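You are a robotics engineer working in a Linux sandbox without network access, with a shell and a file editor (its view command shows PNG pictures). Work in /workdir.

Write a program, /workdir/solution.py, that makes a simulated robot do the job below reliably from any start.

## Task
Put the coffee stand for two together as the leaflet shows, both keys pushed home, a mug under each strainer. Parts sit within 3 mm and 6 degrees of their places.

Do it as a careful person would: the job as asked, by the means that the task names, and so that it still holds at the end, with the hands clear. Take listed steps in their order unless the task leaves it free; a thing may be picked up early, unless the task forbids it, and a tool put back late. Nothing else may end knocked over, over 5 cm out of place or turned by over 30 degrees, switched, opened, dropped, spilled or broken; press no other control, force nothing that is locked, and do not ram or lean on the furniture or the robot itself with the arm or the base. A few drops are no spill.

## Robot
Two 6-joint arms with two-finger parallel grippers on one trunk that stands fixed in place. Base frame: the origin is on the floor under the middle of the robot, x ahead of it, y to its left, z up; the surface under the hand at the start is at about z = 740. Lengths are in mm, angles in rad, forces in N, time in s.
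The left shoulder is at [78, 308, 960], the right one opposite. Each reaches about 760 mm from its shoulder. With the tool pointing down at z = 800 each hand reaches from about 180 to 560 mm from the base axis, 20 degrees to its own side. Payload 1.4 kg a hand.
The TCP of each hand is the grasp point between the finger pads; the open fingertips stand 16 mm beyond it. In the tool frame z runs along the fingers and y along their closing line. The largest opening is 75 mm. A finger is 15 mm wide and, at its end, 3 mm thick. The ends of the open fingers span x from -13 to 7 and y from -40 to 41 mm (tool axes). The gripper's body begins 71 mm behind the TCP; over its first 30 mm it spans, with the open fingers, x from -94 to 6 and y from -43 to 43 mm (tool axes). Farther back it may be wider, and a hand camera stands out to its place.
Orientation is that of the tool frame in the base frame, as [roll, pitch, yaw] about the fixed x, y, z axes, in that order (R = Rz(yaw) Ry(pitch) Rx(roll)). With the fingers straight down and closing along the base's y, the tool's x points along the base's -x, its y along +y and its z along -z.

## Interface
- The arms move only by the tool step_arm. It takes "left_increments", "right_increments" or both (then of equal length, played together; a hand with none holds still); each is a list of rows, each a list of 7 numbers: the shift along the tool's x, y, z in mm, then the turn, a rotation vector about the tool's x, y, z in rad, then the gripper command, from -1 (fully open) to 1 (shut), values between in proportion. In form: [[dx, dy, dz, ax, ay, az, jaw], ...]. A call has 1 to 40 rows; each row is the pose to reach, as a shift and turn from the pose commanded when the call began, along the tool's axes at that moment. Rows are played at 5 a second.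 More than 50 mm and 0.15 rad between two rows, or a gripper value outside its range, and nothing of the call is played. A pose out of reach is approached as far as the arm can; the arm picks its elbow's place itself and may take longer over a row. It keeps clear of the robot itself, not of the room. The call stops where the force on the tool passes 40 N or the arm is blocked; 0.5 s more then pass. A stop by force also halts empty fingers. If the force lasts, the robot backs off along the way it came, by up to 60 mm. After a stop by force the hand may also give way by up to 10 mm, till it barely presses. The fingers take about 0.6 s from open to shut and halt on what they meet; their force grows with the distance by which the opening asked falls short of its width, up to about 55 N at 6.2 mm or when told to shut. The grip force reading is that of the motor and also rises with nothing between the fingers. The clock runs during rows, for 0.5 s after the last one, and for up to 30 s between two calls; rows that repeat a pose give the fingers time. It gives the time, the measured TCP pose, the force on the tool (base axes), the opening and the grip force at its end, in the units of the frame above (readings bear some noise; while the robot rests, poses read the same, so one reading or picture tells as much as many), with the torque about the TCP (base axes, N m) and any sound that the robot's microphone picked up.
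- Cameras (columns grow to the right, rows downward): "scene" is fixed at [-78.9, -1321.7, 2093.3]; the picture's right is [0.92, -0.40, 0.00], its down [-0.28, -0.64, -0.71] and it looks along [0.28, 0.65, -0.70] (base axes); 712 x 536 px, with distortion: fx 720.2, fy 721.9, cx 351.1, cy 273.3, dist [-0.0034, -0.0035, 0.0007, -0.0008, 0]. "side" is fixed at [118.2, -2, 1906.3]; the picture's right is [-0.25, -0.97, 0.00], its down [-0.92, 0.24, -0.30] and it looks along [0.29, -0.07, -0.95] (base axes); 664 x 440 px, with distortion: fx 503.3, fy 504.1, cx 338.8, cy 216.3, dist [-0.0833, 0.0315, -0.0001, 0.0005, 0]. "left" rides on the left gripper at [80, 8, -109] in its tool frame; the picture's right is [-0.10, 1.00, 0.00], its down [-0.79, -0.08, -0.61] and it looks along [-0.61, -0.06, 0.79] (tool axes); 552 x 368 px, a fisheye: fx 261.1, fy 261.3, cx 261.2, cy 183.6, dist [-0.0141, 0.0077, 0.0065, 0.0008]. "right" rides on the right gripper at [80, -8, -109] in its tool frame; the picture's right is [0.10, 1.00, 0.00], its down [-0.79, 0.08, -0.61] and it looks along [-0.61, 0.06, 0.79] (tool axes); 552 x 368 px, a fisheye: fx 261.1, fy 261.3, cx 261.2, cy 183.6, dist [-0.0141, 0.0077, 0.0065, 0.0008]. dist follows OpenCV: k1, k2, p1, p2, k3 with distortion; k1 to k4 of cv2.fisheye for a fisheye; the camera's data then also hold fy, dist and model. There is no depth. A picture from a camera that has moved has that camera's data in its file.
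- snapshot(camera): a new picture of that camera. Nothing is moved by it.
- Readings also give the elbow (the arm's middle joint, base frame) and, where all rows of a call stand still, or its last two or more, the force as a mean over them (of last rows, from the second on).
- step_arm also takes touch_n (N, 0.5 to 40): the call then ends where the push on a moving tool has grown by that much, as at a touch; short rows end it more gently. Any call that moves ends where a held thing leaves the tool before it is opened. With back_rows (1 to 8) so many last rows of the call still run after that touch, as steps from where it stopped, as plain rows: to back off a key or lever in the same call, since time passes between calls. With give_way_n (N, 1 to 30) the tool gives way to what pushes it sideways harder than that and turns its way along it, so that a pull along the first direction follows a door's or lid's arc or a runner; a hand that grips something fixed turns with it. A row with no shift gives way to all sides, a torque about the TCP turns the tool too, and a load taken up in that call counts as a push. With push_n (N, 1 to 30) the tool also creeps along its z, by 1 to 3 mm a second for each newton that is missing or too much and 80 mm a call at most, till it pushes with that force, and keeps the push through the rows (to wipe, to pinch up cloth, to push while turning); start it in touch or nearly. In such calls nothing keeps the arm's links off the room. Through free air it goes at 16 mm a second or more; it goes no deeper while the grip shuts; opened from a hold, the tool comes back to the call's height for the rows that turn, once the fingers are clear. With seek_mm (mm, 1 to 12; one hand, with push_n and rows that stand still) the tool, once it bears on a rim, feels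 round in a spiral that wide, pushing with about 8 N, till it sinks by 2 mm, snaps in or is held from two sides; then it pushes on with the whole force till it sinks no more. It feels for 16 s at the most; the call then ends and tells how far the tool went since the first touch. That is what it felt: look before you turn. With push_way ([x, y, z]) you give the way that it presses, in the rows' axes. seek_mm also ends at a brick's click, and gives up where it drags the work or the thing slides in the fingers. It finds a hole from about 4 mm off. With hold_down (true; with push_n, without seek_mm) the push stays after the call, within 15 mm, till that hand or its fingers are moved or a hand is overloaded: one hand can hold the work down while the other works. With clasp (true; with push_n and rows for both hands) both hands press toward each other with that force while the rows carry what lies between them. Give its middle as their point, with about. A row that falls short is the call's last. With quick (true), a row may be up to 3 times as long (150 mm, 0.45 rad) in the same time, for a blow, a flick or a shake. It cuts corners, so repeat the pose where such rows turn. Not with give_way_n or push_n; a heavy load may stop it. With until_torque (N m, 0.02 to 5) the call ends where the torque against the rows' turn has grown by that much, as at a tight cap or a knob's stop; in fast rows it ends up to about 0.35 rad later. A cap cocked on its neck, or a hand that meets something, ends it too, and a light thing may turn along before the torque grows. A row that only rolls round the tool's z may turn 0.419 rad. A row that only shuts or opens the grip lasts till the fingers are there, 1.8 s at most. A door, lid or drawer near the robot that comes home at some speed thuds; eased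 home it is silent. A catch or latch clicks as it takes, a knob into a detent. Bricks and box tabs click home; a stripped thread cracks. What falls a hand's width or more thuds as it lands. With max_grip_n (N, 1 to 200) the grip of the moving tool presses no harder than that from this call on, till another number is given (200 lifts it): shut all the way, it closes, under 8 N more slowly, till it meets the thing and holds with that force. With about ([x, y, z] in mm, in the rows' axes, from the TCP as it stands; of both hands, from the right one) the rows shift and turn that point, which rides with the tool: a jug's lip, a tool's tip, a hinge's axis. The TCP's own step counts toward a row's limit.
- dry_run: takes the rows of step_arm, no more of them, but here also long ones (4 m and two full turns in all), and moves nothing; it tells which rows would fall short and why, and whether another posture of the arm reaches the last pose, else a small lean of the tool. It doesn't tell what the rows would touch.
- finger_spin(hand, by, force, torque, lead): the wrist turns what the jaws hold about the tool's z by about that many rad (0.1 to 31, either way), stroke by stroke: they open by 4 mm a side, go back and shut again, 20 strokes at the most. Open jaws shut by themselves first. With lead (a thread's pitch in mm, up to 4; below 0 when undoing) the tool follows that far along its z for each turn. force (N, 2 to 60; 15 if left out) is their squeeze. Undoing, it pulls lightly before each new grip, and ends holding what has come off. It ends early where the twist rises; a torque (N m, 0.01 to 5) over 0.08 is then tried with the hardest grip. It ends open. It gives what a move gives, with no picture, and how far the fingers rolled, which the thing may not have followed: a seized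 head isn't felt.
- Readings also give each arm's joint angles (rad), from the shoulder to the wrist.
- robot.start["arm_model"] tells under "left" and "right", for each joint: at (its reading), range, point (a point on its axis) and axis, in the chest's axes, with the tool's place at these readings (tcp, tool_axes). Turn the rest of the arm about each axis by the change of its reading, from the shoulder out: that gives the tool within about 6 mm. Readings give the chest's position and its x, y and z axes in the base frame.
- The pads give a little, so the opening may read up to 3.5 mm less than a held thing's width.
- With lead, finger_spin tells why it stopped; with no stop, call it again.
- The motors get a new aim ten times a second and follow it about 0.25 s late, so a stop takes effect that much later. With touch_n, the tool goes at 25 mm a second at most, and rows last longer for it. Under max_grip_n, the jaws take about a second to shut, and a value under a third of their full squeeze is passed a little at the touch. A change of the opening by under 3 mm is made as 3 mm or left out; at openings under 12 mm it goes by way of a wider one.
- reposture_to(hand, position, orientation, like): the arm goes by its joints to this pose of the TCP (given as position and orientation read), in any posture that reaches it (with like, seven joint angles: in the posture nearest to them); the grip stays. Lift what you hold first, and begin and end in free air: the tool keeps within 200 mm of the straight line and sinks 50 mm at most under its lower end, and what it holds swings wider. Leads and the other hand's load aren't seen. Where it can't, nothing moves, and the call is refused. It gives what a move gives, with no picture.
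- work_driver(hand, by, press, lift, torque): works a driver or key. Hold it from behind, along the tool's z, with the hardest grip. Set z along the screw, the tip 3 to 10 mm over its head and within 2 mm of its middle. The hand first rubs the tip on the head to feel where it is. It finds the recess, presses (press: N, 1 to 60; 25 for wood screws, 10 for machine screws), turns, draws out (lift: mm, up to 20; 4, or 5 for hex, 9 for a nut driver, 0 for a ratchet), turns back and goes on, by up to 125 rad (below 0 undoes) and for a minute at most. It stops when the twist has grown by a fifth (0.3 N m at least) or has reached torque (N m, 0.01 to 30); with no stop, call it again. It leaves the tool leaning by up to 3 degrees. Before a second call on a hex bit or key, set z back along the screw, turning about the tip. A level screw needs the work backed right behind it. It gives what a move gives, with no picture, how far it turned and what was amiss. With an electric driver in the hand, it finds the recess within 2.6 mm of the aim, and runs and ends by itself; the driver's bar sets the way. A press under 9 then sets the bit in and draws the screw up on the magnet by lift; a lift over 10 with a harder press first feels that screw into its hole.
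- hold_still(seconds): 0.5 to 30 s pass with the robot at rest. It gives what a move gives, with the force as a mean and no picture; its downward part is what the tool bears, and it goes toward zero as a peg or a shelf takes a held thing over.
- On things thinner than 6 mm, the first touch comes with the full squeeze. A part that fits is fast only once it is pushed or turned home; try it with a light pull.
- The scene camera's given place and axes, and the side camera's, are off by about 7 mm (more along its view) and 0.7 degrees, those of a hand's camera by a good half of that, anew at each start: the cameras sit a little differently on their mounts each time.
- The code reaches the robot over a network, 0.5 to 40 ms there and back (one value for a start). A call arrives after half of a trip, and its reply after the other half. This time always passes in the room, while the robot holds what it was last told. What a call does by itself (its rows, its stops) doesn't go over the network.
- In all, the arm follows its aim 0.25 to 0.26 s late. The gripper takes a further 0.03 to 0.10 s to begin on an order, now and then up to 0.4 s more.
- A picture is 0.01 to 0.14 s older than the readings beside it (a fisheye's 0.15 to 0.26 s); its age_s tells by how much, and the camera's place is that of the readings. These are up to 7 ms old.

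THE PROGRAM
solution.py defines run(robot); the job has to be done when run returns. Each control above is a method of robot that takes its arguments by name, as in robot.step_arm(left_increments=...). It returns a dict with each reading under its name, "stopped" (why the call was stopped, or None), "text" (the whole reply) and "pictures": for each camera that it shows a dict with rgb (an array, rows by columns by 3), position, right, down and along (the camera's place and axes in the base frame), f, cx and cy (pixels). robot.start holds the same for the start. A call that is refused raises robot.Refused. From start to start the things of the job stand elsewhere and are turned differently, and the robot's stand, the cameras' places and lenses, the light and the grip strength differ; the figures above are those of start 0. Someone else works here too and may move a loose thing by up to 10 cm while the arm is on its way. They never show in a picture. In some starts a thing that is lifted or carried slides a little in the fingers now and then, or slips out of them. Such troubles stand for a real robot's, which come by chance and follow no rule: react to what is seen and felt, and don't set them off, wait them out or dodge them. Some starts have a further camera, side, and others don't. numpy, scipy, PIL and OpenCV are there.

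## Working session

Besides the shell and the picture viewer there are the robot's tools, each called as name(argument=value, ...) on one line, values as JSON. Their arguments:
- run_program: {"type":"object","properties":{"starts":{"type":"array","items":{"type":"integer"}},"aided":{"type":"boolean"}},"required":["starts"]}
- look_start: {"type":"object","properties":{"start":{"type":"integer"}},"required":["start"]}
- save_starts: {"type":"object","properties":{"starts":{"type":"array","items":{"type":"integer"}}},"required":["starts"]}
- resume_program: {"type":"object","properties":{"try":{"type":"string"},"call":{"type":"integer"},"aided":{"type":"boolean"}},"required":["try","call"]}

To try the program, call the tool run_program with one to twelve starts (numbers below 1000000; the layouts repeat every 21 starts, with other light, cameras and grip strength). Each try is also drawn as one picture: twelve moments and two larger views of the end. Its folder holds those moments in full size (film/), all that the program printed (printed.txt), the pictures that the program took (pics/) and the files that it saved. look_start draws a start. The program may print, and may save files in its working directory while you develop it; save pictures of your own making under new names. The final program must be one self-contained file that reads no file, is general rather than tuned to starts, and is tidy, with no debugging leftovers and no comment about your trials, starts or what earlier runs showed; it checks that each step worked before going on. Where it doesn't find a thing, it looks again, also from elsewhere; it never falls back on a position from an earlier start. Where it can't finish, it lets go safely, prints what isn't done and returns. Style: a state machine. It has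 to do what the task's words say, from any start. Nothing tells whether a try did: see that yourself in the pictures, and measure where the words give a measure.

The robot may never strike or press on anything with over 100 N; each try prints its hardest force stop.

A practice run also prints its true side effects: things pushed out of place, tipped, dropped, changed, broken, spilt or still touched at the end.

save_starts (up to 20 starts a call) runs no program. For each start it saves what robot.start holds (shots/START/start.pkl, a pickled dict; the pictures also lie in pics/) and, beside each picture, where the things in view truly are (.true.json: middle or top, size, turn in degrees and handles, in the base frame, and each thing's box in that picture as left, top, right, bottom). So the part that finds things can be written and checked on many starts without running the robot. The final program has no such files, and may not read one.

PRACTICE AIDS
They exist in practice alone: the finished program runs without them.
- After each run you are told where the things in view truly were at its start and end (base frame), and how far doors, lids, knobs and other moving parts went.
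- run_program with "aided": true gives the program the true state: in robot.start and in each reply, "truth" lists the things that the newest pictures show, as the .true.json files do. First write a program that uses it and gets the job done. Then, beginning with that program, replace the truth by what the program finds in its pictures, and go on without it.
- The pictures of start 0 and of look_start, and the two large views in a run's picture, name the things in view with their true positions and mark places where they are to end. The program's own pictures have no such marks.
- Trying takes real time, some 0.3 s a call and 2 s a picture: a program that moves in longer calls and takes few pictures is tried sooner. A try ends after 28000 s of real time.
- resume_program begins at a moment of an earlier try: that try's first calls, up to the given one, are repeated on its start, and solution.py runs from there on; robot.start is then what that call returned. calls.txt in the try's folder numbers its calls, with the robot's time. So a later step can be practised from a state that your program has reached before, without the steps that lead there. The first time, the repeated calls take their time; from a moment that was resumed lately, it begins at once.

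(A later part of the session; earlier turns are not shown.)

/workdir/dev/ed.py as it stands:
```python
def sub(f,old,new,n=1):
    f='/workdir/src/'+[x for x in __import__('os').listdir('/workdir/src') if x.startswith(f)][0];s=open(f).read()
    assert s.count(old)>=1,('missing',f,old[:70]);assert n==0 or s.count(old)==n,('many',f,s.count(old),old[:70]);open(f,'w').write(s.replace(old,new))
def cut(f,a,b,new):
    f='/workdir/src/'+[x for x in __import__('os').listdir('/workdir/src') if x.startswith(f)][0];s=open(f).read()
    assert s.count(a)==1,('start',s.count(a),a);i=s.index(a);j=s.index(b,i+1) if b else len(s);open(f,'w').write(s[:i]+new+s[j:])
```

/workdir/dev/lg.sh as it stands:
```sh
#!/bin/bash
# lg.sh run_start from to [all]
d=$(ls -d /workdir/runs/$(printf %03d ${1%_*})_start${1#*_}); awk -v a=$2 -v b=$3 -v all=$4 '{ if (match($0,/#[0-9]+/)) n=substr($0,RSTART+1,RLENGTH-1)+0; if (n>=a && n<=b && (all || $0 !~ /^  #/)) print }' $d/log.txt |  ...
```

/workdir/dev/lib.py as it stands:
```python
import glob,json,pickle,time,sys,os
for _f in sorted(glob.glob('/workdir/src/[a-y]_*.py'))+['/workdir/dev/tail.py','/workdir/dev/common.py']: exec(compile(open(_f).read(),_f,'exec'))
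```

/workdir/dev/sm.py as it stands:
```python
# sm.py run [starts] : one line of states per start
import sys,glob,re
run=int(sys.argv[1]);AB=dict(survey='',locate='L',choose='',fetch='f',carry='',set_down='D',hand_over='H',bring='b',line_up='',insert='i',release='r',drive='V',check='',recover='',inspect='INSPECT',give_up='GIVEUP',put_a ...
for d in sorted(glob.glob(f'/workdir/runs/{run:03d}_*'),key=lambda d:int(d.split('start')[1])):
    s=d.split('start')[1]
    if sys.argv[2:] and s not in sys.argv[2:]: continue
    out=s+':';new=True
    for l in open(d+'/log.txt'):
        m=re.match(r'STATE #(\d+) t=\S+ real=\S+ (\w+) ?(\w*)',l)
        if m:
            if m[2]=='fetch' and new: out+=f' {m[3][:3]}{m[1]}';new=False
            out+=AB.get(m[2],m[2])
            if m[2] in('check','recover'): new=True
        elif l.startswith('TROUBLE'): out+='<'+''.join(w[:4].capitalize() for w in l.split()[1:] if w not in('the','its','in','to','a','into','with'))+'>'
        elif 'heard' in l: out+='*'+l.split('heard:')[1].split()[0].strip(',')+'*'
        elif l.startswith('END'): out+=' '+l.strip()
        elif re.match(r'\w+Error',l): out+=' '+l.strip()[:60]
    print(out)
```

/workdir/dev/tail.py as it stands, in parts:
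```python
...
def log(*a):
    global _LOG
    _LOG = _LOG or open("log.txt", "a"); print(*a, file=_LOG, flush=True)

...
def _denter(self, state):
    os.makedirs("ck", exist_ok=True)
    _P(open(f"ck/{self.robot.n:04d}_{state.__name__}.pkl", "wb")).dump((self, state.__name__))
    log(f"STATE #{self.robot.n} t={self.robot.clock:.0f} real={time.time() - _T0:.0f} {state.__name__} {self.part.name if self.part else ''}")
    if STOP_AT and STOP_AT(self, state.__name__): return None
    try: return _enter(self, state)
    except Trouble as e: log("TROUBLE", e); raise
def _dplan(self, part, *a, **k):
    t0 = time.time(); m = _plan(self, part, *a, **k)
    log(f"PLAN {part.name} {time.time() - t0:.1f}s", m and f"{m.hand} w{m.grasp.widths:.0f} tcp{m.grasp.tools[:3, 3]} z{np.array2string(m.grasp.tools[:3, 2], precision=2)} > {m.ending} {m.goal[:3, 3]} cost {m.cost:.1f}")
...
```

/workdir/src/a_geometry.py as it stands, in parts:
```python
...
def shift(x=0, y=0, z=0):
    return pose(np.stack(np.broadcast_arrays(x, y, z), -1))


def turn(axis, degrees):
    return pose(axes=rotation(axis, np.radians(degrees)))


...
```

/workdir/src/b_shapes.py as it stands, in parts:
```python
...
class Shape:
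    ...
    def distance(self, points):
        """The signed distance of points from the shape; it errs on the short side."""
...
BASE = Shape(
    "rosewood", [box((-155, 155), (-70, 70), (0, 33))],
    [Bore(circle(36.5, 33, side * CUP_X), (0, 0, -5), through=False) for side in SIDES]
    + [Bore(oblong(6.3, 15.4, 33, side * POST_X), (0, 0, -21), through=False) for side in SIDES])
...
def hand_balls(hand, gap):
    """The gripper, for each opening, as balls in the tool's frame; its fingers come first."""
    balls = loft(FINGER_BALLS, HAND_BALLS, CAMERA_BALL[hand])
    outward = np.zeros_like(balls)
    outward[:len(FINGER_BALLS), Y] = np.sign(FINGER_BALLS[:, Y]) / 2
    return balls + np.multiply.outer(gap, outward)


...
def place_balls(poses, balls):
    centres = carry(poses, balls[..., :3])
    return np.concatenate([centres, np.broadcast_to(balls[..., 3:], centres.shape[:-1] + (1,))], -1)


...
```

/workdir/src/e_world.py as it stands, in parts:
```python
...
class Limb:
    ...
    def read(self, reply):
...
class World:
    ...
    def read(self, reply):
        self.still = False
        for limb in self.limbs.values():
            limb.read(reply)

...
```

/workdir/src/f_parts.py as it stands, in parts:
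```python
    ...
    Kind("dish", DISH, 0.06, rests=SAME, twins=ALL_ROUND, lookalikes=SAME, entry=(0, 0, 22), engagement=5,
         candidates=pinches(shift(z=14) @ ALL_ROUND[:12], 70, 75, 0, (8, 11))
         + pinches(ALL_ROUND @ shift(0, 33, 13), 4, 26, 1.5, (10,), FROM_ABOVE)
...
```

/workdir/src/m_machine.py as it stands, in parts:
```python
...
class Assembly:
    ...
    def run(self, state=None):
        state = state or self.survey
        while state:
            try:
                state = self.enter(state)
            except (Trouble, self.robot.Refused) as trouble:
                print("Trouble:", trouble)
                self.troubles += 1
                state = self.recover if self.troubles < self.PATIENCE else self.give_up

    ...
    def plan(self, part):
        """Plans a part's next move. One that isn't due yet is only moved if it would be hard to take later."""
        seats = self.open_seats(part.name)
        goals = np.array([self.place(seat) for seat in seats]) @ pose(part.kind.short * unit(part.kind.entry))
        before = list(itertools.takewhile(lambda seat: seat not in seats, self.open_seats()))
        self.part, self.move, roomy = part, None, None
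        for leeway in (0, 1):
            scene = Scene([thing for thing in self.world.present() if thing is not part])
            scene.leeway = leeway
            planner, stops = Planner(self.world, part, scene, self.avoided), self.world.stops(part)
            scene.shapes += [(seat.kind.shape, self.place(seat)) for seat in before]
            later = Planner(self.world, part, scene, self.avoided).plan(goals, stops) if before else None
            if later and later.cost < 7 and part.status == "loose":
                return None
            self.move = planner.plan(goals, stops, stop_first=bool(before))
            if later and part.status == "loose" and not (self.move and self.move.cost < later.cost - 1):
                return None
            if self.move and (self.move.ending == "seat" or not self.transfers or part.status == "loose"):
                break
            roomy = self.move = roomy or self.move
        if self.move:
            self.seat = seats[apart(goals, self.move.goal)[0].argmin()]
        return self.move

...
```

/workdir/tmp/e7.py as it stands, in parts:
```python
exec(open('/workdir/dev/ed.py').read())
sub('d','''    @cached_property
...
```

```bash
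cd /workdir && for s in 44 9 40 1 41 43 45; do echo == $s; grep -A1 -B3 "^PLAN" runs/021_start$s/log.txt | grep "PLAN\|held" | cut -c1-200 | tail -4; done; python3 dev/sm.py 20
```

```text
== 44
PLAN dish 31.4s right w70 tcp[-1.5  0.  25. ] z[ 0.  0. -1.] > seat [492.9 -59.2 768.2] cost 2.3
     dish held in base [ 103.9 -171.7   22.9    1.6    1.1   88.8] sd [0.95 0.53 1.38 0.85 0.81 1.69] off grasp [-1.2  0.9  1.3  1.9  0.5  0.1]
PLAN dish 1.7s right w70 tcp[-0.3  0.9 23.7] z[-0.01 -0.03 -1.  ] > stop [ 318. -154.  740.] cost 5.8
== 9
PLAN dish 26.1s right w70 tcp[-0.  -1.4 25. ] z[ 0.    0.26 -0.97] > seat [439.5  -4.4 768.2] cost 2.5
     dish held in base [ 222.6 -218.    23.8   -0.7   -0.4 -118.8] sd [0.8  0.99 1.83 1.06 1.04 1.76] off grasp [-0.6  0.6  1.4  0.8 -0.1 -0.4]
PLAN dish 1.8s right w70 tcp[ 0.6 -1.6 23.5] z[-0.01  0.26 -0.97] > stop [306. -82. 740.] cost 5.9
== 40
PLAN dish 37.5s right w70 tcp[-5.8 -5.8 21.5] z[ 0.45  0.45 -0.77] > stop [300. 170. 740.] cost 7.5
     dish held in base [430.1 205.3  24.5  -0.6   0.4  -2.2] sd [1.53 1.64 1.72 0.8  0.79 2.19] off grasp [-0.9  0.1  1.   0.4 -0.5  0.3]
PLAN dish 9.8s right w70 tcp[-5.  -4.8 21.3] z[ 0.46  0.45 -0.76] > stop [312. 170. 740.] cost 5.9
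== 1
PLAN dish 14.1s right w70 tcp[-0.7  1.3 25. ] z[-0.  0. -1.] > seat [443.6 -12.1 768.2] cost 2.3
     dish held in base [ 271.2 -120.3   25.8    0.4   -0.2 -133.8] sd [0.8  0.94 1.5  0.84 0.85 1.7 ] off grasp [-0.6  0.5  2.1  0.4 -0.7  0.5]
PLAN dish 1.9s right w70 tcp[-0.   1.  22.9] z[ 0.   -0.01 -1.  ] > stop [288.  56. 740.] cost 5.8
== 41
PLAN dish 0.0s right w70 tcp[-0.3 -0.3 24.1] z[-0.01  0.   -1.  ] > seat [ 488.5 -147.6  768.6] cost 1.6
PLAN dish 0.6s right w70 tcp[ 1.3 -0.8 25. ] z[-0.  0. -1.] > seat [488.1 -35.4 768.5] cost 2.3
     dish held in base [ 116.9 -154.3   25.2   -0.5   -0.9   13.5] sd [0.87 0.68 1.45 0.86 0.84 1.74] off grasp [-0.5  0.3  2.6 -0.1 -0.8 -0.5]
PLAN dish 2.0s right w70 tcp[ 0.7 -0.8 22.4] z[-0.01  0.   -1.  ] > stop [ 264. -520.  740.] cost 5.8
== 43
PLAN dish 0.0s right w70 tcp[ 1.1 -0.5 23.8] z[ 0.    0.01 -1.  ] > seat [438.6  -6.  768.5] cost 1.7
PLAN dish 0.5s right w70 tcp[ 5.   1.3 23.8] z[-0.33 -0.09 -0.94] > seat [438.7 106.1 768.5] cost 3.2
     dish held in base [ 221.7   38.9   22.7   -0.2   -0.2 -107.8] sd [1.26 0.61 1.01 0.8  0.75 1.91] off grasp [ 0.7  0.1  1.6  0.   0.2 -0.1]
PLAN dish 1.9s right w70 tcp[ 5.1  1.2 22.1] z[-0.33 -0.09 -0.94] > stop [288.  50. 740.] cost 5.8
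== 45
PLAN dish 0.1s right w70 tcp[ 0.3  0.9 23.4] z[-0.02 -0.01 -1.  ] > seat [ 494.1 -160.1  768.4] cost 2.1
PLAN dish 0.1s right w4 tcp[-29.2 -18.4  22.4] z[-0.18  0.68 -0.71] > seat [494.9 -48.1 768.2] cost 11.5
     dish held in base [369.5 198.2  22.3  -1.6  -1.4 -28.9] sd [1.15 1.66 0.84 0.7  0.84 2.18] off grasp [-1.8 -0.9  5.7 -1.4 -0.7  0.8]
PLAN dish 2.9s right w4 tcp[-29.7 -13.1  19.7] z[-0.21  0.69 -0.7 ] > stop [ 378. -424.  740.] cost 8.6
22:L dis50fbir dis108fDfbir mug205fbir mug270fbir pos339fDfbir pos459fDfbir boa575fHbir key684fDfbirV key825fDfbirVINSPECTreopenreopenreopen cre1001fbir str1066fDfbir str1194fDfbirINSPECTreopenreopen END real=1838
23:L dis38fDfbir dis144fDfbir mug247fbiir mug358fbir boa424fDfbir pos550fDfbir boa671fbir key743fbirV key836fDfbirVINSPECTreopenreopenreopen cre1016fDfbir str1130fDfbir str1262fDfbiirINSPECTreopenreopen END real=1966
24:L dis41fbir dis98fbir mug167fbir mug242fbir boa324fDfDfbir pos492fDfbir boa611fbir key687fbirV key787fDfbirVINSPECTreopenreopenreopen cre953fHbir str1052fDfbir str1180fDfbiirINSPECTreopenreopen END real=1859
26:L dis46fbir dis107fbir mug157fbir mug231fbir boa310fHHDfbir pos509fHbir boa615fbir key691fbirV key777fDfbirVINSPECTreopenreopenreopen cre960fHHbir str1092fDfbir str1224fDfbirINSPECTreopenreopen END real=1987
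27:L dis33fbir dis89fbir mug151fbir mug225fbir pos295fbiiir pos430fDfbir boa550fbir key620fbirV key715fHHbirVINSPECTreopenreopenreopen cre878fbir str945fDfbir<NoWayBrinStraPlac>L<NoWayBrinStraPlac>L<NoWayBrinStraPlac>GIVEUP END real=1578
30:L dis46fDfbir dis141fbir mug192fbir mug260fbir pos338fbir pos407fDfbir boa524fHbir key633fbirV key721fbirVINSPECTreopenreopenreopen cre843fbir str911fDfbir str1053fDfbirINSPECTreopenreopen END real=1713
31:L dis44fDfbir dis143fDfbir mug252fbir mug317fbir pos389fbir pos465fDfbir boa586fbir key670fbirV key764fDfbirVINSPECTreopenreopenreopen cre932fDfbir str1048fDfbiir str1202fDfbiirINSPECTreopenreopen END real=1907
32:L dis48fbir dis103fbir mug155fbir mug222fbir key290f<FingDon'HoldKey>L pos323fDfbir pos442fHbirL boa557fbir key626fDfbirV<NoWayBrinKeyPlac>L<NoWayBrinKeyPlac>L<NoWayBrinKeyPlac>GIVEUP END real=1158
35:LL dis137fDfbir dis229fDfbir mug330fbir mug393fDfbir pos508fbir pos579fDfbir boa689fbir key765fbirV key862fDfbirVINSPECTreopenreopenreopen cre1024fbir str1088fDfbir str1221fDfbiirINSPECTreopenreopen END real=1993
36:LL dis76fbir dis130fDfbir mug233fbir mug306fbiir pos406fDfbir pos522fDfbir boa637fbir key721fbirV key809fbirVINSPECTreopenreopenreopen cre928fDfbir str1034fDfbir str1169fDfbiirINSPECTreopenreopen END real=1892
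38:LGIVEUP END real=337
39:L dis40fDfbir dis138fDfbir mug233fbir mug309fDfbir boa442fDfDfbi<LeftArmWasStop>biiiiii<PostDoesGoSeat>birL pos844fDfbir boa965fbir key1041fbirV key1130fDfbirVINSPECTreopenVreopenreopen cre1342fDfbir str1456fDfbir str1596fDfbirINSPECTreopenreopen END real=2438
```

```bash
cd /workdir && sed -n 206,236p src/b_shapes.py; cat > tmp/t1.py <<'EOF'
exec(open('/workdir/dev/lib.py').read())
for z in (25,24,23,22):
    tool=shift(56,0,28)@shift(z=z)@turn(Y,180)
    for gap in (70.,75.):
        b=place_balls(tool,hand_balls('left',gap))
        print(z,gap,(BASE.distance(b[:,:3])-b[:,3]).min().round(2),end=' | ')
    print()
EOF
python3 tmp/t1.py
```

```text
                               *[rod(waist - [0, 0, 95], waist + [0, 0, 30], 55) for waist in WAIST.values()]])

# A finger as cross-sections along the tool's z: z, its span in x, and its span outward from the pad.
FINGER = np.array([[15.9, -5.1, 5.5, 0.5, 3.3], [9, -9.5, 6.3, 0.1, 4.2], [0, -18.8, 5.9, 0.5, 5.7],
                   [-18, -32.8, 7, 1.1, 9.1], [-38, -50.6, 6.9, 2.3, 18], [-50, -70, 7, 3, 22.7],
                   [-62, -90, 7, 2, 24.5]])
FINGERS = [Shape("grey", [loft(*[box(row[1:3], side * row[3:], row[:1]) for row in FINGER[k:k + 2]])
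                          for k in range(len(FINGER) - 1)]) for side in SIDES]
PALM = Shape("grey", [box((-94, 8), (-50, 50), (-95, -57))])


def string(start, end, radius, count):
    """Balls (x, y, z, radius) in a row."""
    centres = np.linspace(start, end, count, axis=-2)
    return np.concatenate([centres, np.full(centres.shape[:-1] + (1,), float(radius))], -1)


def finger_balls(side):
    rows = []
    for z, count in ((14.5, 3), (9, 4), (2, 4), (-7, 4), (-18, 4), (-32, 4), (-46, 4), (-62, 4)):
        low, high, thick = (np.interp(-z, -FINGER[:, 0], FINGER[:, k]) for k in (1, 2, 4))
        radius, low, high = thick / 2, min(low, -7), max(high, 7)
        rows.append(string([low + radius, side * radius, z], [high - radius, side * radius, z], radius, count))
    return loft(*rows)


FINGER_BALLS = loft(*map(finger_balls, SIDES))
HAND_BALLS = loft(
    *[string([x, -28, -86], [x, 28, -86], 17, 4) for x in (-78, -44, -10)],
    string([-44, 0, -112], [-44, 0, -170], 33, 3), string([0, 0, -115], [60, 0, -117], 8, 4))
CAMERA_BALL = {"left": [86, 8, -117, 18], "right": [86, -8, -117, 18]}
25 70.0 3.76 | 25 75.0 3.76 | 
24 70.0 2.76 | 24 75.0 2.76 | 
23 70.0 1.76 | 23 75.0 1.76 | 
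22 70.0 0.76 | 22 75.0 0.76 | 
```

```bash
cd /workdir && cat > tmp/e1.py <<'EOF'
exec(open('/workdir/dev/ed.py').read())
sub('f','70, 75, 0, (8, 11))','70, 75, 0, (8, 12))')
sub('m','''            if self.move and (self.move.ending == "seat" or not self.transfers or part.status == "loose"):
                break
''','''            cautious = part.status == "loose" or not self.transfers and part.name != "dish"
            if self.move and (self.move.ending == "seat" or cautious):
                break
''')
sub('m','''            except (Trouble, self.robot.Refused) as trouble:
                print("Trouble:", trouble)
                self.troubles += 1
''','''            except Exception as trouble:  # whatever it is, the robot isn't left with a part in its hand
                print("Trouble:", trouble)
                self.troubles += 1
''')
sub('m','''            except (Trouble, self.robot.Refused) as trouble:
                print("Trouble:", trouble)
        print("Not done:"''','''            except Exception as trouble:
                print("Trouble:", trouble)
        print("Not done:"''')
EOF
python3 tmp/e1.py; python3 - <<'EOF'
p='/workdir/dev/tail.py';s=open(p).read()
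s=s.replace('''    except Trouble as e: log("TROUBLE", e); raise
''','''    except Trouble as e: log("TROUBLE", e); raise
    except Exception: log("TROUBLE crash"); log(traceback.format_exc()); raise
''');open(p,'w').write(s)
EOF
W=170 dev/lg.sh 21_32 0 140 | cut -c1-170 | grep -v '^!!' | awk '{print}' | head -60
```

```text
STATE #0 t=0 real=0 survey 
LOOK #3 side 34.6s | base:missing>loose leaflet:missing>loose board:missing>loose post:missing>loose post:missing>loose mug:missing>loose mug:missing>loose crest:missing>
LOOK #4 scene 9.5s boa:0.78/317 bas:0.77/276 lea:0.71/262 pos:0.73/174 pos:0.81/170 dis:0.76/75 dis:0.80/70 cre:0.82/63 mug:0.75/62 mug:0.79/58 key:0.87/41 key:0.78/35 | 
LOOK #7 left 2.9s dis:0.71/85 bas:0.63/63 pos:0.66/70 dis:0.54/56 key:0.68/42 cre:0.69/39 pos:0.77/27 | 
LOOK #10 left 2.3s bas:0.63/183 pos:0.61/102 boa:0.67/100 dis:0.71/97 pos:0.70/49 key:0.69/43 lea:0.66/28 dis:0.62/22 key:0.78/19 | 
LOOK #14 right 2.7s boa:0.75/400 bas:0.76/299 dis:0.78/107 pos:0.76/88 lea:0.78/91 pos:0.76/50 mug:0.76/85 key:0.81/35 | 
LOOK #17 right 4.3s boa:0.71/487 bas:0.85/231 lea:0.76/150 str:0.71/123 mug:0.64/119 mug:0.72/83 str:0.83/74 key:0.77/34 pos:0.55/22 | 
STATE #18 t=42 real=79 locate 
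LOOK #22 right 3.9s pos:0.58/176 pos:0.61/162 cre:0.59/72 bas:0.68/64 | 
LOOK #26 right 6.6s str:0.70/251 lea:0.55/210 mug:0.63/162 str:0.48/18 | 
LOOK #30 right 4.5s boa:0.72/297 bas:0.62/200 lea:0.64/173 mug:0.78/165 mug:0.81/129 dis:0.25/94 dis:0.77/58 str:0.88/43 str:0.10/34 key:0.75/25 key:0.82/19 pos:0.77/18 |
LOOK #33 right 2.6s boa:0.72/305 bas:0.77/170 pos:0.59/144 pos:0.77/121 cre:0.69/77 lea:0.77/31 key:0.67/25 | 
LOOK #36 right 2.3s bas:0.61/286 boa:0.80/159 dis:0.06/147 lea:0.68/119 dis:0.73/105 pos:0.76/85 pos:0.74/77 mug:0.34/75 key:0.84/31 cre:0.69/32 mug:0.92/30 key:0.80/20 |
LOOK #39 right 3.1s pos:0.73/232 bas:0.81/178 boa:0.75/133 cre:0.59/74 key:0.77/52 pos:0.78/47 key:0.77/39 | 
LOOK #42 right 7.0s boa:0.74/375 bas:0.63/260 pos:0.66/141 pos:0.71/88 dis:0.75/65 cre:0.63/58 key:0.84/49 | 
LOOK #47 left 7.0s bas:0.59/200 pos:0.61/132 pos:0.59/119 dis:0.74/98 boa:0.69/89 key:0.65/64 mug:0.78/54 lea:0.50/47 cre:0.62/43 | 
LOOK #51 right 6.1s boa:0.71/282 str:0.73/268 bas:0.57/246 str:0.84/178 mug:0.78/161 lea:0.63/112 mug:0.78/102 pos:0.71/32 key:0.81/23 pos:0.66/21 | 
LOOK #55 right 4.1s dis:0.72/132 pos:0.75/75 bas:0.56/69 pos:0.71/44 key:0.82/36 | dish:missing>loose
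LOOK #58 right 4.0s bas:0.61/288 boa:0.79/161 dis:0.06/149 lea:0.76/115 dis:0.71/105 pos:0.72/87 pos:0.75/82 mug:0.35/63 cre:0.68/31 key:0.81/31 mug:0.90/20 key:0.72/17 |
LOOK #61 right 2.5s pos:0.72/206 bas:0.77/172 pos:0.72/146 dis:0.87/73 cre:0.63/62 key:0.77/43 | 
LOOK #65 right 2.2s boa:0.73/392 bas:0.72/286 mug:0.79/145 lea:0.74/131 mug:0.79/93 str:0.86/91 str:0.85/38 key:0.79/30 | 
LOOK #69 left 2.9s bas:0.57/201 dis:0.73/92 pos:0.65/72 boa:0.72/74 key:0.69/53 str:0.68/50 pos:0.70/42 cre:0.68/41 | dish:missing>loose
LOOK #73 right 3.2s bas:0.61/287 boa:0.77/159 dis:0.06/147 lea:0.72/119 dis:0.75/105 pos:0.71/86 pos:0.74/77 mug:0.34/71 key:0.85/31 cre:0.62/30 mug:0.94/28 key:0.79/20 |
LOOK #77 right 2.8s bas:0.27/232 boa:0.14/226 lea:0.20/80 mug:0.06/47 dis:0.25/32 pos:0.72/23 pos:0.71/22 key:0.78/22 key:0.04/18 | 
LOOK #81 right 3.2s key:0.83/33 | 
LOOK #84 right 1.9s boa:0.71/476 bas:0.78/401 pos:0.69/182 pos:0.68/154 lea:0.59/153 mug:0.78/73 cre:0.69/57 key:0.80/31 dis:0.89/26 | 
LOOK #87 right 3.1s bas:0.48/286 boa:0.70/189 str:0.91/132 dis:0.07/79 mug:0.76/66 pos:0.34/48 lea:0.61/43 str:0.92/40 pos:0.66/38 key:0.84/23 | 
LOOK #91 left 3.1s bas:0.56/173 boa:0.71/139 pos:0.65/115 lea:0.69/107 pos:0.71/88 dis:0.73/85 key:0.69/58 cre:0.65/22 key:0.81/14 | 
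LOOK #94 left 3.2s boa:0.62/170 bas:0.67/140 lea:0.56/77 dis:0.76/47 | 
LOOK #98 right 2.4s boa:0.70/508 bas:0.76/290 mug:0.80/155 pos:0.72/101 lea:0.82/85 pos:0.72/71 cre:0.75/44 key:0.77/30 | 
LOOK #101 right 2.9s boa:0.76/278 pos:0.71/219 pos:0.70/214 lea:0.75/113 bas:0.78/88 cre:0.61/55 key:0.72/36 key:0.87/23 | 
LOOK #104 right 2.5s boa:0.69/346 bas:0.62/223 str:0.85/204 mug:0.81/189 str:0.83/188 mug:0.78/124 lea:0.57/80 key:0.78/26 | 
LOOK #107 right 2.9s bas:0.60/286 boa:0.79/161 lea:0.73/119 dis:0.73/105 pos:0.73/87 pos:0.74/78 mug:0.39/65 cre:0.70/32 key:0.84/31 mug:0.93/23 key:0.70/18 | 
LOOK #110 right 2.3s boa:0.70/296 bas:0.68/195 mug:0.85/100 dis:0.77/92 lea:0.78/37 | 
LOOK #113 right 2.3s bas:0.64/396 boa:0.70/320 dis:0.74/137 pos:0.69/113 lea:0.56/112 pos:0.74/96 mug:0.84/89 mug:0.71/83 key:0.85/35 cre:0.55/29 key:0.73/24 | 
LOOK #117 left 3.2s pos:0.69/72 key:0.65/45 pos:0.66/43 cre:0.68/39 | 
LOOK #121 right 3.0s boa:0.65/235 bas:0.53/213 lea:0.57/110 pos:0.81/61 pos:0.80/57 dis:0.54/49 key:0.84/30 cre:0.63/17 | 
LOOK #125 right 2.8s boa:0.68/460 lea:0.82/247 bas:0.74/126 mug:0.67/90 str:0.81/88 str:0.83/62 | 
LOOK #129 left 2.6s bas:0.57/261 boa:0.65/201 pos:0.72/189 lea:0.52/144 pos:0.58/134 dis:0.71/88 mug:0.79/59 mug:0.62/50 cre:0.75/37 str:0.60/32 str:0.55/23 key:0.73/21 |
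LOOK #133 right 1.9s str:0.81/145 str:0.77/62 | 
LOOK #137 right 2.5s bas:0.65/322 boa:0.71/226 pos:0.70/148 dis:0.73/131 pos:0.68/128 lea:0.82/63 key:0.83/36 cre:0.60/32 | dish:missing>loose
LOOK #140 right 1.8s bas:0.63/199 mug:0.76/124 dis:0.77/120 dis:0.78/109 mug:0.86/80 pos:0.81/73 pos:0.80/62 key:0.83/36 cre:0.74/28 str:0.85/13 | 
STATE #140 t=279 real=346 choose 
```

```bash
cd /workdir && W=400 dev/lg.sh 21_15 0 168 | grep -v '^!!' | sed -E 's/(LOOK #[0-9]+ [a-z]+ [0-9.]+s).*\|/\1 |/' | tr '\n' ';' | cut -c1-3000
```

```text
STATE #0 t=0 real=0 survey ;LOOK #3 side 38.0s | base:missing>loose leaflet:missing>loose board:missing>loose post:missing>loose post:missing>loose mug:missing>loose mug:missing>loose crest:missing>loose dish:missing>loose dish:missing>loose key:missing>loose key:missing>loose strainer:missing>loose strainer:missing>loose;LOOK #4 scene 7.1s | board~9 key~1316;LOOK #7 left 3.4s | ;LOOK #10 left 3.3s | ;LOOK #14 right 4.2s | ;LOOK #17 right 3.8s | ;STATE #18 t=43 real=82 locate ;LOOK #21 right 3.1s | ;LOOK #24 right 8.7s | ;LOOK #28 left 2.7s | ;LOOK #31 left 4.9s | key~704;LOOK #34 left 3.1s | key:loose>missing;LOOK #38 left 3.6s | ;LOOK #41 left 7.3s | ;LOOK #44 left 6.2s | ;LOOK #48 right 5.9s | ;LOOK #52 right 6.4s | ;LOOK #56 left 4.3s | key:missing>loose;LOOK #59 left 3.6s | ;LOOK #62 left 2.6s | ;LOOK #65 left 2.8s | ;LOOK #69 right 2.7s | key:missing>loose key:missing>loose;LOOK #74 left 2.2s | key:loose>missing;LOOK #77 left 2.1s | ;LOOK #80 left 2.1s | ;LOOK #84 left 2.6s | key:missing>loose;LOOK #87 left 1.9s | ;LOOK #90 left 2.3s | ;LOOK #93 left 1.6s | ;LOOK #96 left 2.6s | key:missing>loose;LOOK #99 left 1.8s | ;LOOK #102 left 2.5s | ;LOOK #105 left 1.6s | ;LOOK #109 left 2.3s | ;LOOK #113 right 1.9s | ;LOOK #116 right 2.4s | ;LOOK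 #119 right 2.0s | ;LOOK #122 right 2.7s | key:missing>loose;LOOK #126 left 2.1s | key:loose>missing;LOOK #129 left 2.6s | key:missing>loose;LOOK #132 left 2.4s | ;STATE #132 t=236 real=309 choose ;LOOK #135 side 1.7s | ;STATE #135 t=243 real=315 locate ;LOOK #138 left 1.6s | ;LOOK #141 left 2.0s | ;LOOK #144 left 1.7s | ;LOOK #148 right 2.0s | ;LOOK #151 right 2.6s | ;LOOK #154 right 2.2s | ;LOOK #157 right 2.1s | ;LOOK #162 left 2.4s | key:missing>loose;LOOK #165 left 1.7s | ;STATE #165 t=294 real=364 choose ;LOOK #167 side 1.2s | ;PLAN dish 7.0s right w70 tcp[1.5 0. 25.] z[0. 0. -1.] > seat [491.3 -60.3 768.2] cost 2.3;STATE #167 t=298 real=375 fetch dish;
```

```bash
cd /workdir && cat dev/t_spot.py; cat dev/zoom.py; grep "^LOOK" runs/021_start32/log.txt | sed -E 's/(LOOK #[0-9]+ [a-z]+) [0-9.]+s.*\|/\1 |/' | grep -v '| $' | head -20; python3 - <<'EOF'
import cv2,numpy as np
d='/workdir/runs/021_start32/ov/'
ims=[cv2.resize(cv2.imread(d+f'{n:04d}.jpg'),(900,600)) for n in (3,4,36,55)]
cv2.imwrite('/workdir/tmp/v.jpg',np.vstack([np.hstack(ims[:2]),np.hstack(ims[2:])]))
EOF
```

```text
# t_spot.py run_start name x y : what the detector makes of the thing there in every look that shows the place
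exec(open('/workdir/dev/lib.py').read())
r,name,x,y=sys.argv[1],sys.argv[2],float(sys.argv[3]),float(sys.argv[4]);ims=[]
for f in sorted(glob.glob(rundir(r)+'/ck/pic*.pkl'))[int(os.environ.get('FROM',0)):int(os.environ.get('TO',60))]:
    n=int(f[-8:-4]);m,v,cam=at_look(r,n);w=m.world
    u=v.pixels(carry(inverse(v.frame.pose),[(x,y,770)]))
    if not v.shows(u)[0]: continue
    w.observe(v,[t for t in w.present() if t.shape.clear]);w.map_table(v)
    t=next((t for t in w.named(name) if t.status=='missing'),None)
    if t is None: continue
    shape=t.shape;bl=w.blockers(v.frame)(t);mask=w.unexplained(v,t);lk=v.likeness[shape.colour]*mask
    poses=resting(shape,t.rests,v,lk,w.table);sc=showing(v,shape,poses,lk,5)
    out=[]
    for p in distinct(shape,poses,sc,8,100):
        p,fit=settle(v,shape,p,spread((5,5,.4),(.2,.2,6)),bl)
        if length(p[:2,3]-(x,y))<30: out.append(f'q{fit.quality:.2f} g{grounding(v,shape,p,bl):.2f} m{merit(v,shape,p,fit,bl,mask):.2f}')
    print(n,cam,u[0].round(),'dist %.0f'%length(v.frame.pose[:3,3]-(x,y,770)),'table',w.table[tuple(cells(np.array([x,y,0.])))],out)
    c=u[0];h=50;k=3;M=np.array([[k,0,k*h-k*c[0]],[0,k,k*h-k*c[1]]])
    a=cv2.warpAffine(bright(v.rgb,1),M,(2*k*h,2*k*h));b=cv2.warpAffine(np.uint8(255*lk),M,(2*k*h,2*k*h))
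    cv2.putText(a,str(n),(4,16),0,.55,(0,255,255),1);ims+=[a,cv2.cvtColor(b,cv2.COLOR_GRAY2BGR)]
sheet(ims[:24],6)
# zoom.py cols size run:n[,n][:part] ... -> tmp/a.png ; refits with the current code
exec(open('/workdir/dev/lib.py').read())
cols,S=int(sys.argv[1]),int(sys.argv[2]);ims=[]
for a in sys.argv[3:]:
    r,ns,*nm=a.split(':')
    for n in ns.split(','):
        m,v,cam=at_look(r,int(n));w=m.world
        fits=w.observe(v,[t for t in w.present() if t.shape.clear])
        p=max([t for t in fits if t.name==nm[0]],key=lambda t:fits[t].points) if nm else m.part
        C=inverse(v.frame.pose);e=visible_edges(v,p.shape,C@p.pose,w.blockers(v.frame)(p),3);u,nr,_=v.project(e,C@p.pose)
        off,fd=v.nearest_edges(u,nr,1.0)
        c=(u.max(0)+u.min(0))/2;h=np.ptp(u,axis=0).max()/2+12;k=S/(2*h)
        M=np.array([[k,0,S/2-k*c[0]],[0,k,S/2-k*c[1]]])
        im=cv2.warpAffine(np.ascontiguousarray((255*(v.rgb/np.percentile(v.rgb,98)).clip(0,1)**.6).astype('uint8')[...,::-1]),M,(S,S),flags=cv2.INTER_CUBIC)
        if not os.environ.get('RAW'):
          for x,f in zip(u,fd): cv2.circle(im,tuple(np.round((M@np.r_[x,1])*16).astype(int)),16,(0,255,0) if f>.45 else (255,0,255),-1,cv2.LINE_AA,4)
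        cv2.putText(im,f'{r}:{n} q{fits[p].quality:.2f}' if p in fits else 'nofit',(4,16),0,.55,(0,255,255),1);ims.append(im)
sheet(ims,cols)
LOOK #3 side | base:missing>loose leaflet:missing>loose board:missing>loose post:missing>loose post:missing>loose mug:missing>loose mug:missing>loose crest:missing>loose dish:missing>loose dish:missing>loose key:missing>loose key:missing>loose
LOOK #4 scene | board~11 key~7 strainer:missing>loose strainer:missing>loose
LOOK #36 right | dish:loose>missing
LOOK #55 right | dish:missing>loose
LOOK #58 right | dish:loose>missing
LOOK #69 left | dish:missing>loose
LOOK #73 right | dish:loose>missing
LOOK #137 right | dish:missing>loose
LOOK #164 side | dish:missing>loose
LOOK #169 right | dish~86 dish~87
LOOK #199 side | dish:missing>loose
LOOK #204 right | dish~16
```

View /workdir/tmp/v.jpg

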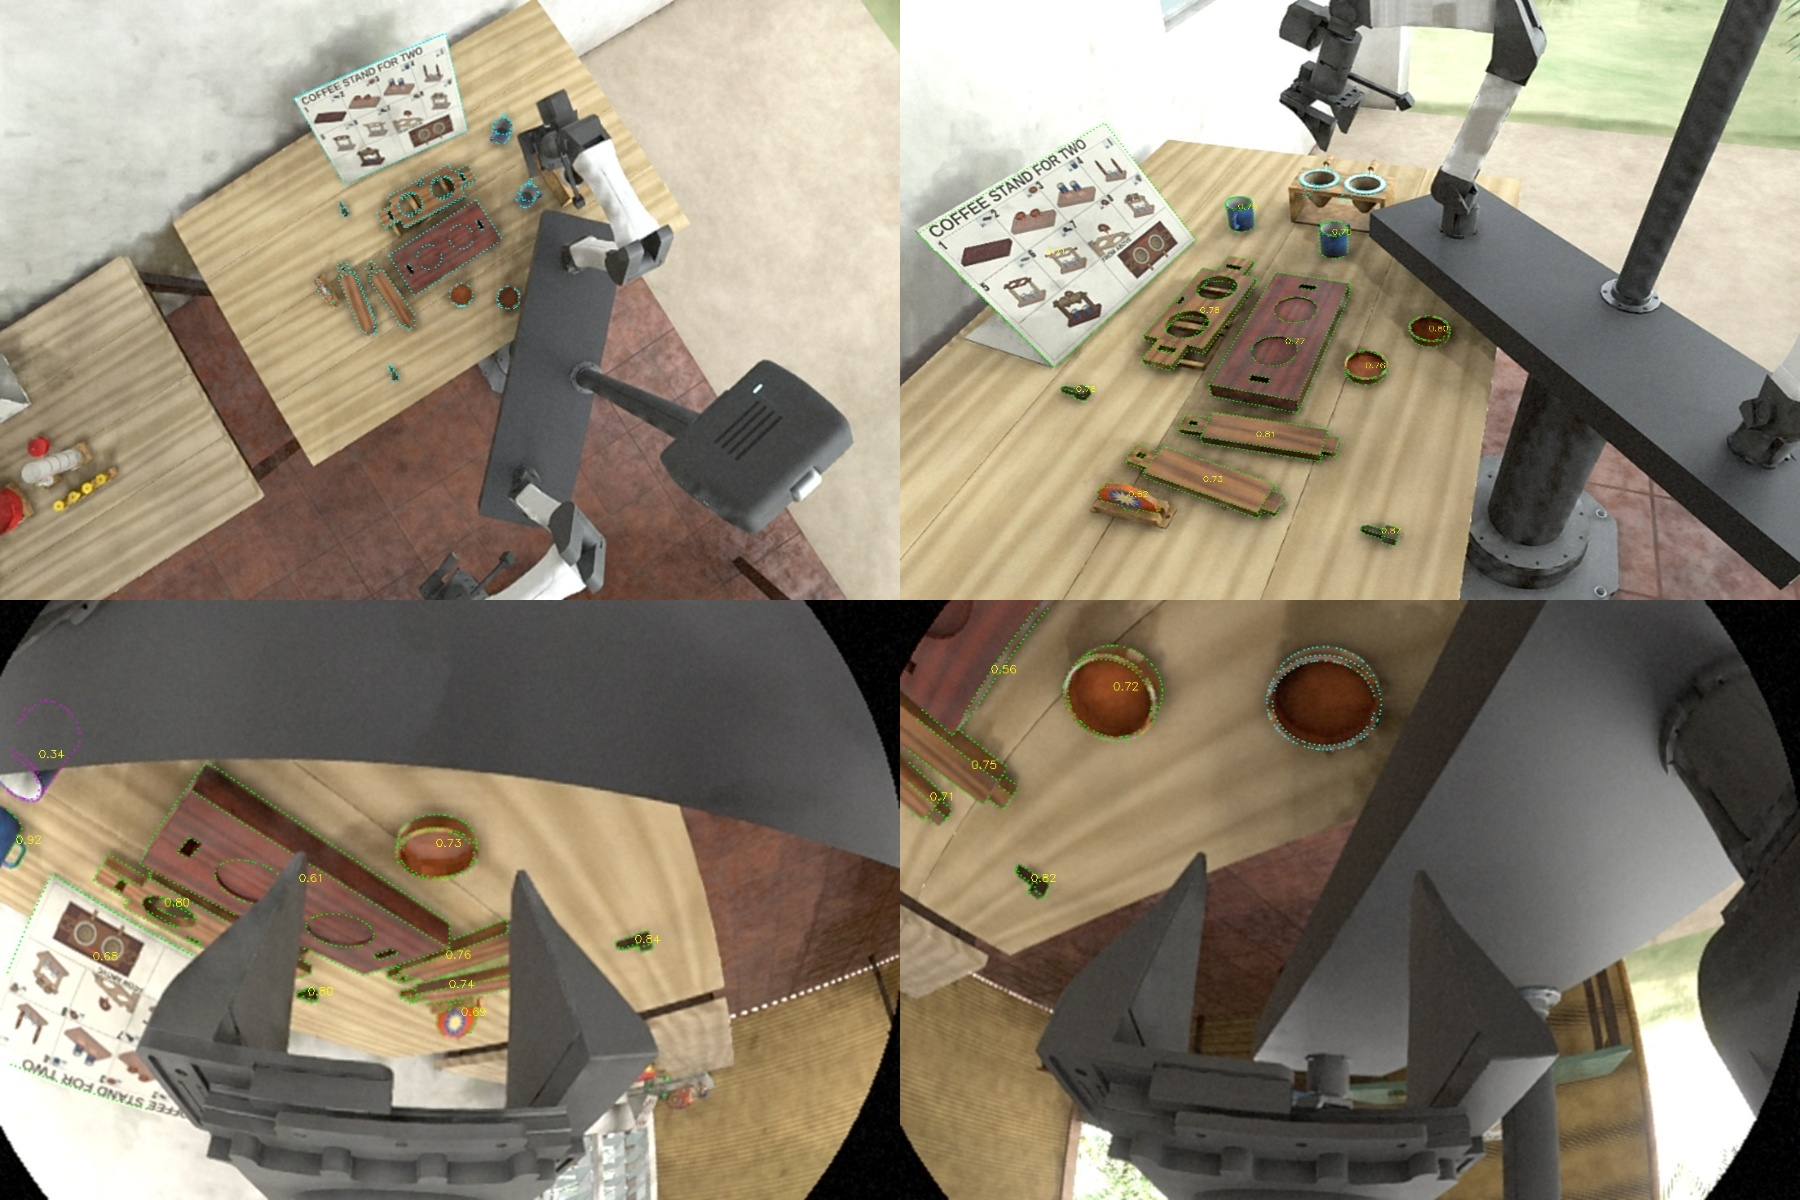

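```bash
cd /workdir && sed -n 204,207p src/b_shapes.py; grep -n "class Blockers" -A38 src/d_view.py; sed -n 283,335p src/e_world.py; python3 - <<'EOF'
import cv2,numpy as np
d='/workdir/runs/021_start15/ov/'
ims=[cv2.resize(cv2.imread(d+f'{n:04d}.jpg'),(900,600)) for n in (3,4,31,34)]
cv2.imwrite('/workdir/tmp/v.jpg',np.vstack([np.hstack(ims[:2]),np.hstack(ims[2:])]))
EOF
```

```text
LEAFLET = Shape("white", [carry(shift(z=4.5) @ turn(X, 59), box((-210, 210), (0, 297), (-2, 0)))])
TRUNK = Shape("grey", [], [], [box((-80, 165), (-425, 425), (790, 875)), rod((-50, 0, 865), (-50, 0, 1900), 45),
                               *[rod(waist - [0, 0, 95], waist + [0, 0, 30], 55) for waist in WAIST.values()]])

152:class Blockers:
153-    """What may stand between a camera and a thing: shapes at their poses, and balls."""
154-
155-    def __init__(self, shapes, balls):
156-        self.shapes, self.balls = shapes, balls
157-
158-    def hide(self, eye, points):
159-        hidden = self.near_lines(eye, points, self.balls).any(1)
160-        for shape, placed in self.shapes:
161-            bound = np.c_[carry(placed, [shape.middle]), shape.radius + 1]
162-            near = np.flatnonzero(self.near_lines(eye, points, bound)[:, 0] & ~hidden)
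163-            if len(near):
164-                into = inverse(placed)
165-                hidden[near] = shape.hides(carry(into, [eye])[0], carry(into, points[near]), 0.5)
166-        return hidden
167-
168-    @staticmethod
169-    def near_lines(eye, points, balls):
170-        lines, centres = points - eye, balls[:, :3] - eye
171-        squares, products = (lines ** 2).sum(1)[:, None], lines @ centres.T
172-        share = (products / squares).clip(0, 1)
173-        return (centres ** 2).sum(1) - 2 * share * products + share ** 2 * squares < balls[:, 3] ** 2
174-
175-
176-def visible_edges(view, shape, relative, blockers, spacing):
177-    """The edge points of a shape that show in the view, some pixels apart."""
178-    edges = shape.edges[np.logical_or(*facing(shape.edges, relative))]
179-    pixels, _, steps = view.project(edges, relative)
180-    run = np.cumsum(steps) / spacing
181-    edges = edges[view.shows(pixels) & (np.floor(run) > np.floor(run - steps / spacing))]
182-    edges = edges[~shape.hides(inverse(relative)[:3, 3], edges.points, -0.3)]
183-    camera = view.frame.pose
184-    return edges[~blockers.hide(camera[:3, 3], carry(camera @ relative, edges.points))]
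185-
186-
187-def pixel_rates(view, points, relative):
188-    """How the points' pixels change with a twist of their frame."""
189-    placed = carry(relative, points)
190-    rates = np.stack([view.pixels(placed + 0.1 * axis) - view.pixels(placed) for axis in relative[:3, :3].T], 2) * 10
    def align(self, view, shown):
        """Where the camera's pose is still rough, matches all things at once. Tells whether it did."""
        if not shown:
            return False
        anchor = min(shown, key=lambda thing: np.trace(self.belief.about(self.relative(view, thing)[1])[:3, :3]))
        relative, rows = self.relative(view, anchor)
        edges = Edges.joined([edges.moved(inverse(anchor.pose) @ thing.pose) for thing, edges in shown.items()])
        rates, covariance = pixel_rates(view, edges.points, relative).reshape(-1, 6), self.belief.about(rows)
        normal = rates.T @ rates / len(edges)
        if np.trace(normal @ covariance) < 4 ** 2:
            return False
        self.belief.learn(rows, normal, normal @ search(view, edges, relative, covariance), FIT_FLOOR)
        return True

    def measure(self, view, thing, blockers):
        relative, rows = self.relative(view, thing)
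        covariance = self.belief.about(rows) + FIT_FLOOR
        edges = visible_edges(view, thing.shape, relative, blockers, 3)
        fit = fit_edges(view, thing.shape, relative, covariance, blockers, search(view, edges, relative, covariance))
        if fit.quality > GOOD_FIT and len(edges) > 3:
            self.belief.learn(rows, fit.information, fit.pull, roughness(edges.points, inverse(relative)[:3, 3]))
        return fit

    def map_table(self, view):
        """Adds what the view shows of the table's top, within the arms' reach, to the plan of it."""
        wood = (view.from_above(view.likeness["table"], TABLE) > 0.45) & WITHIN_REACH
        wood = cv2.morphologyEx(np.uint8(wood), cv2.MORPH_OPEN, np.ones((9, 9))) | self.table
        if wood.any():
            self.table = cv2.fillConvexPoly(wood, cv2.convexHull(cv2.findNonZero(wood)), 1)

    def unexplained(self, view, sought):
        """The pixels that no known thing accounts for. What was dropped may also lie on the base."""
        mask = np.ones(view.rgb.shape[:2], np.uint8)
        known = [thing for thing in self.present() if thing is not sought and not (sought.dropped and thing.shape is BASE)]
        solids = [carry(thing.pose, corners) for thing in known for corners in thing.shape.solids[:thing.shape.clear]]
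        for limb in self.limbs.values():
            if view.frame is limb.camera:
                solids += [carry(finger.pose, corners) for finger in limb.fingers for corners in finger.shape.solids]
            else:
                solids += [row[:3] + (row[3] + 10) * np.r_[np.eye(3), -np.eye(3)] for row in limb.balls()]
        for corners in solids + TRUNK.solids * (not view.fisheye):
            pixels = view.pixels(carry(inverse(view.frame.pose), corners))
            if view.shows(pixels).any():
                cv2.fillConvexPoly(mask, cv2.convexHull(pixels.round().astype(np.int32)), 0)
        return mask

    def spot(self, view, thing):
        """The best sighting in a picture of a thing that is taken for missing, or None if it has too little merit."""
        shape, blockers, mask = thing.shape, self.blockers(view.frame)(thing), self.unexplained(view, thing)
        likeness, sightings = view.likeness[shape.colour] * mask, []
        poses = resting(shape, thing.rests, view, likeness, self.table)
        scores = showing(view, shape, poses, likeness, 5)
        play = spread((5, 5, 5), (1, 1, 6)) if thing.name == "board" else spread((5, 5, 0.4), (0.2, 0.2, 6))
```

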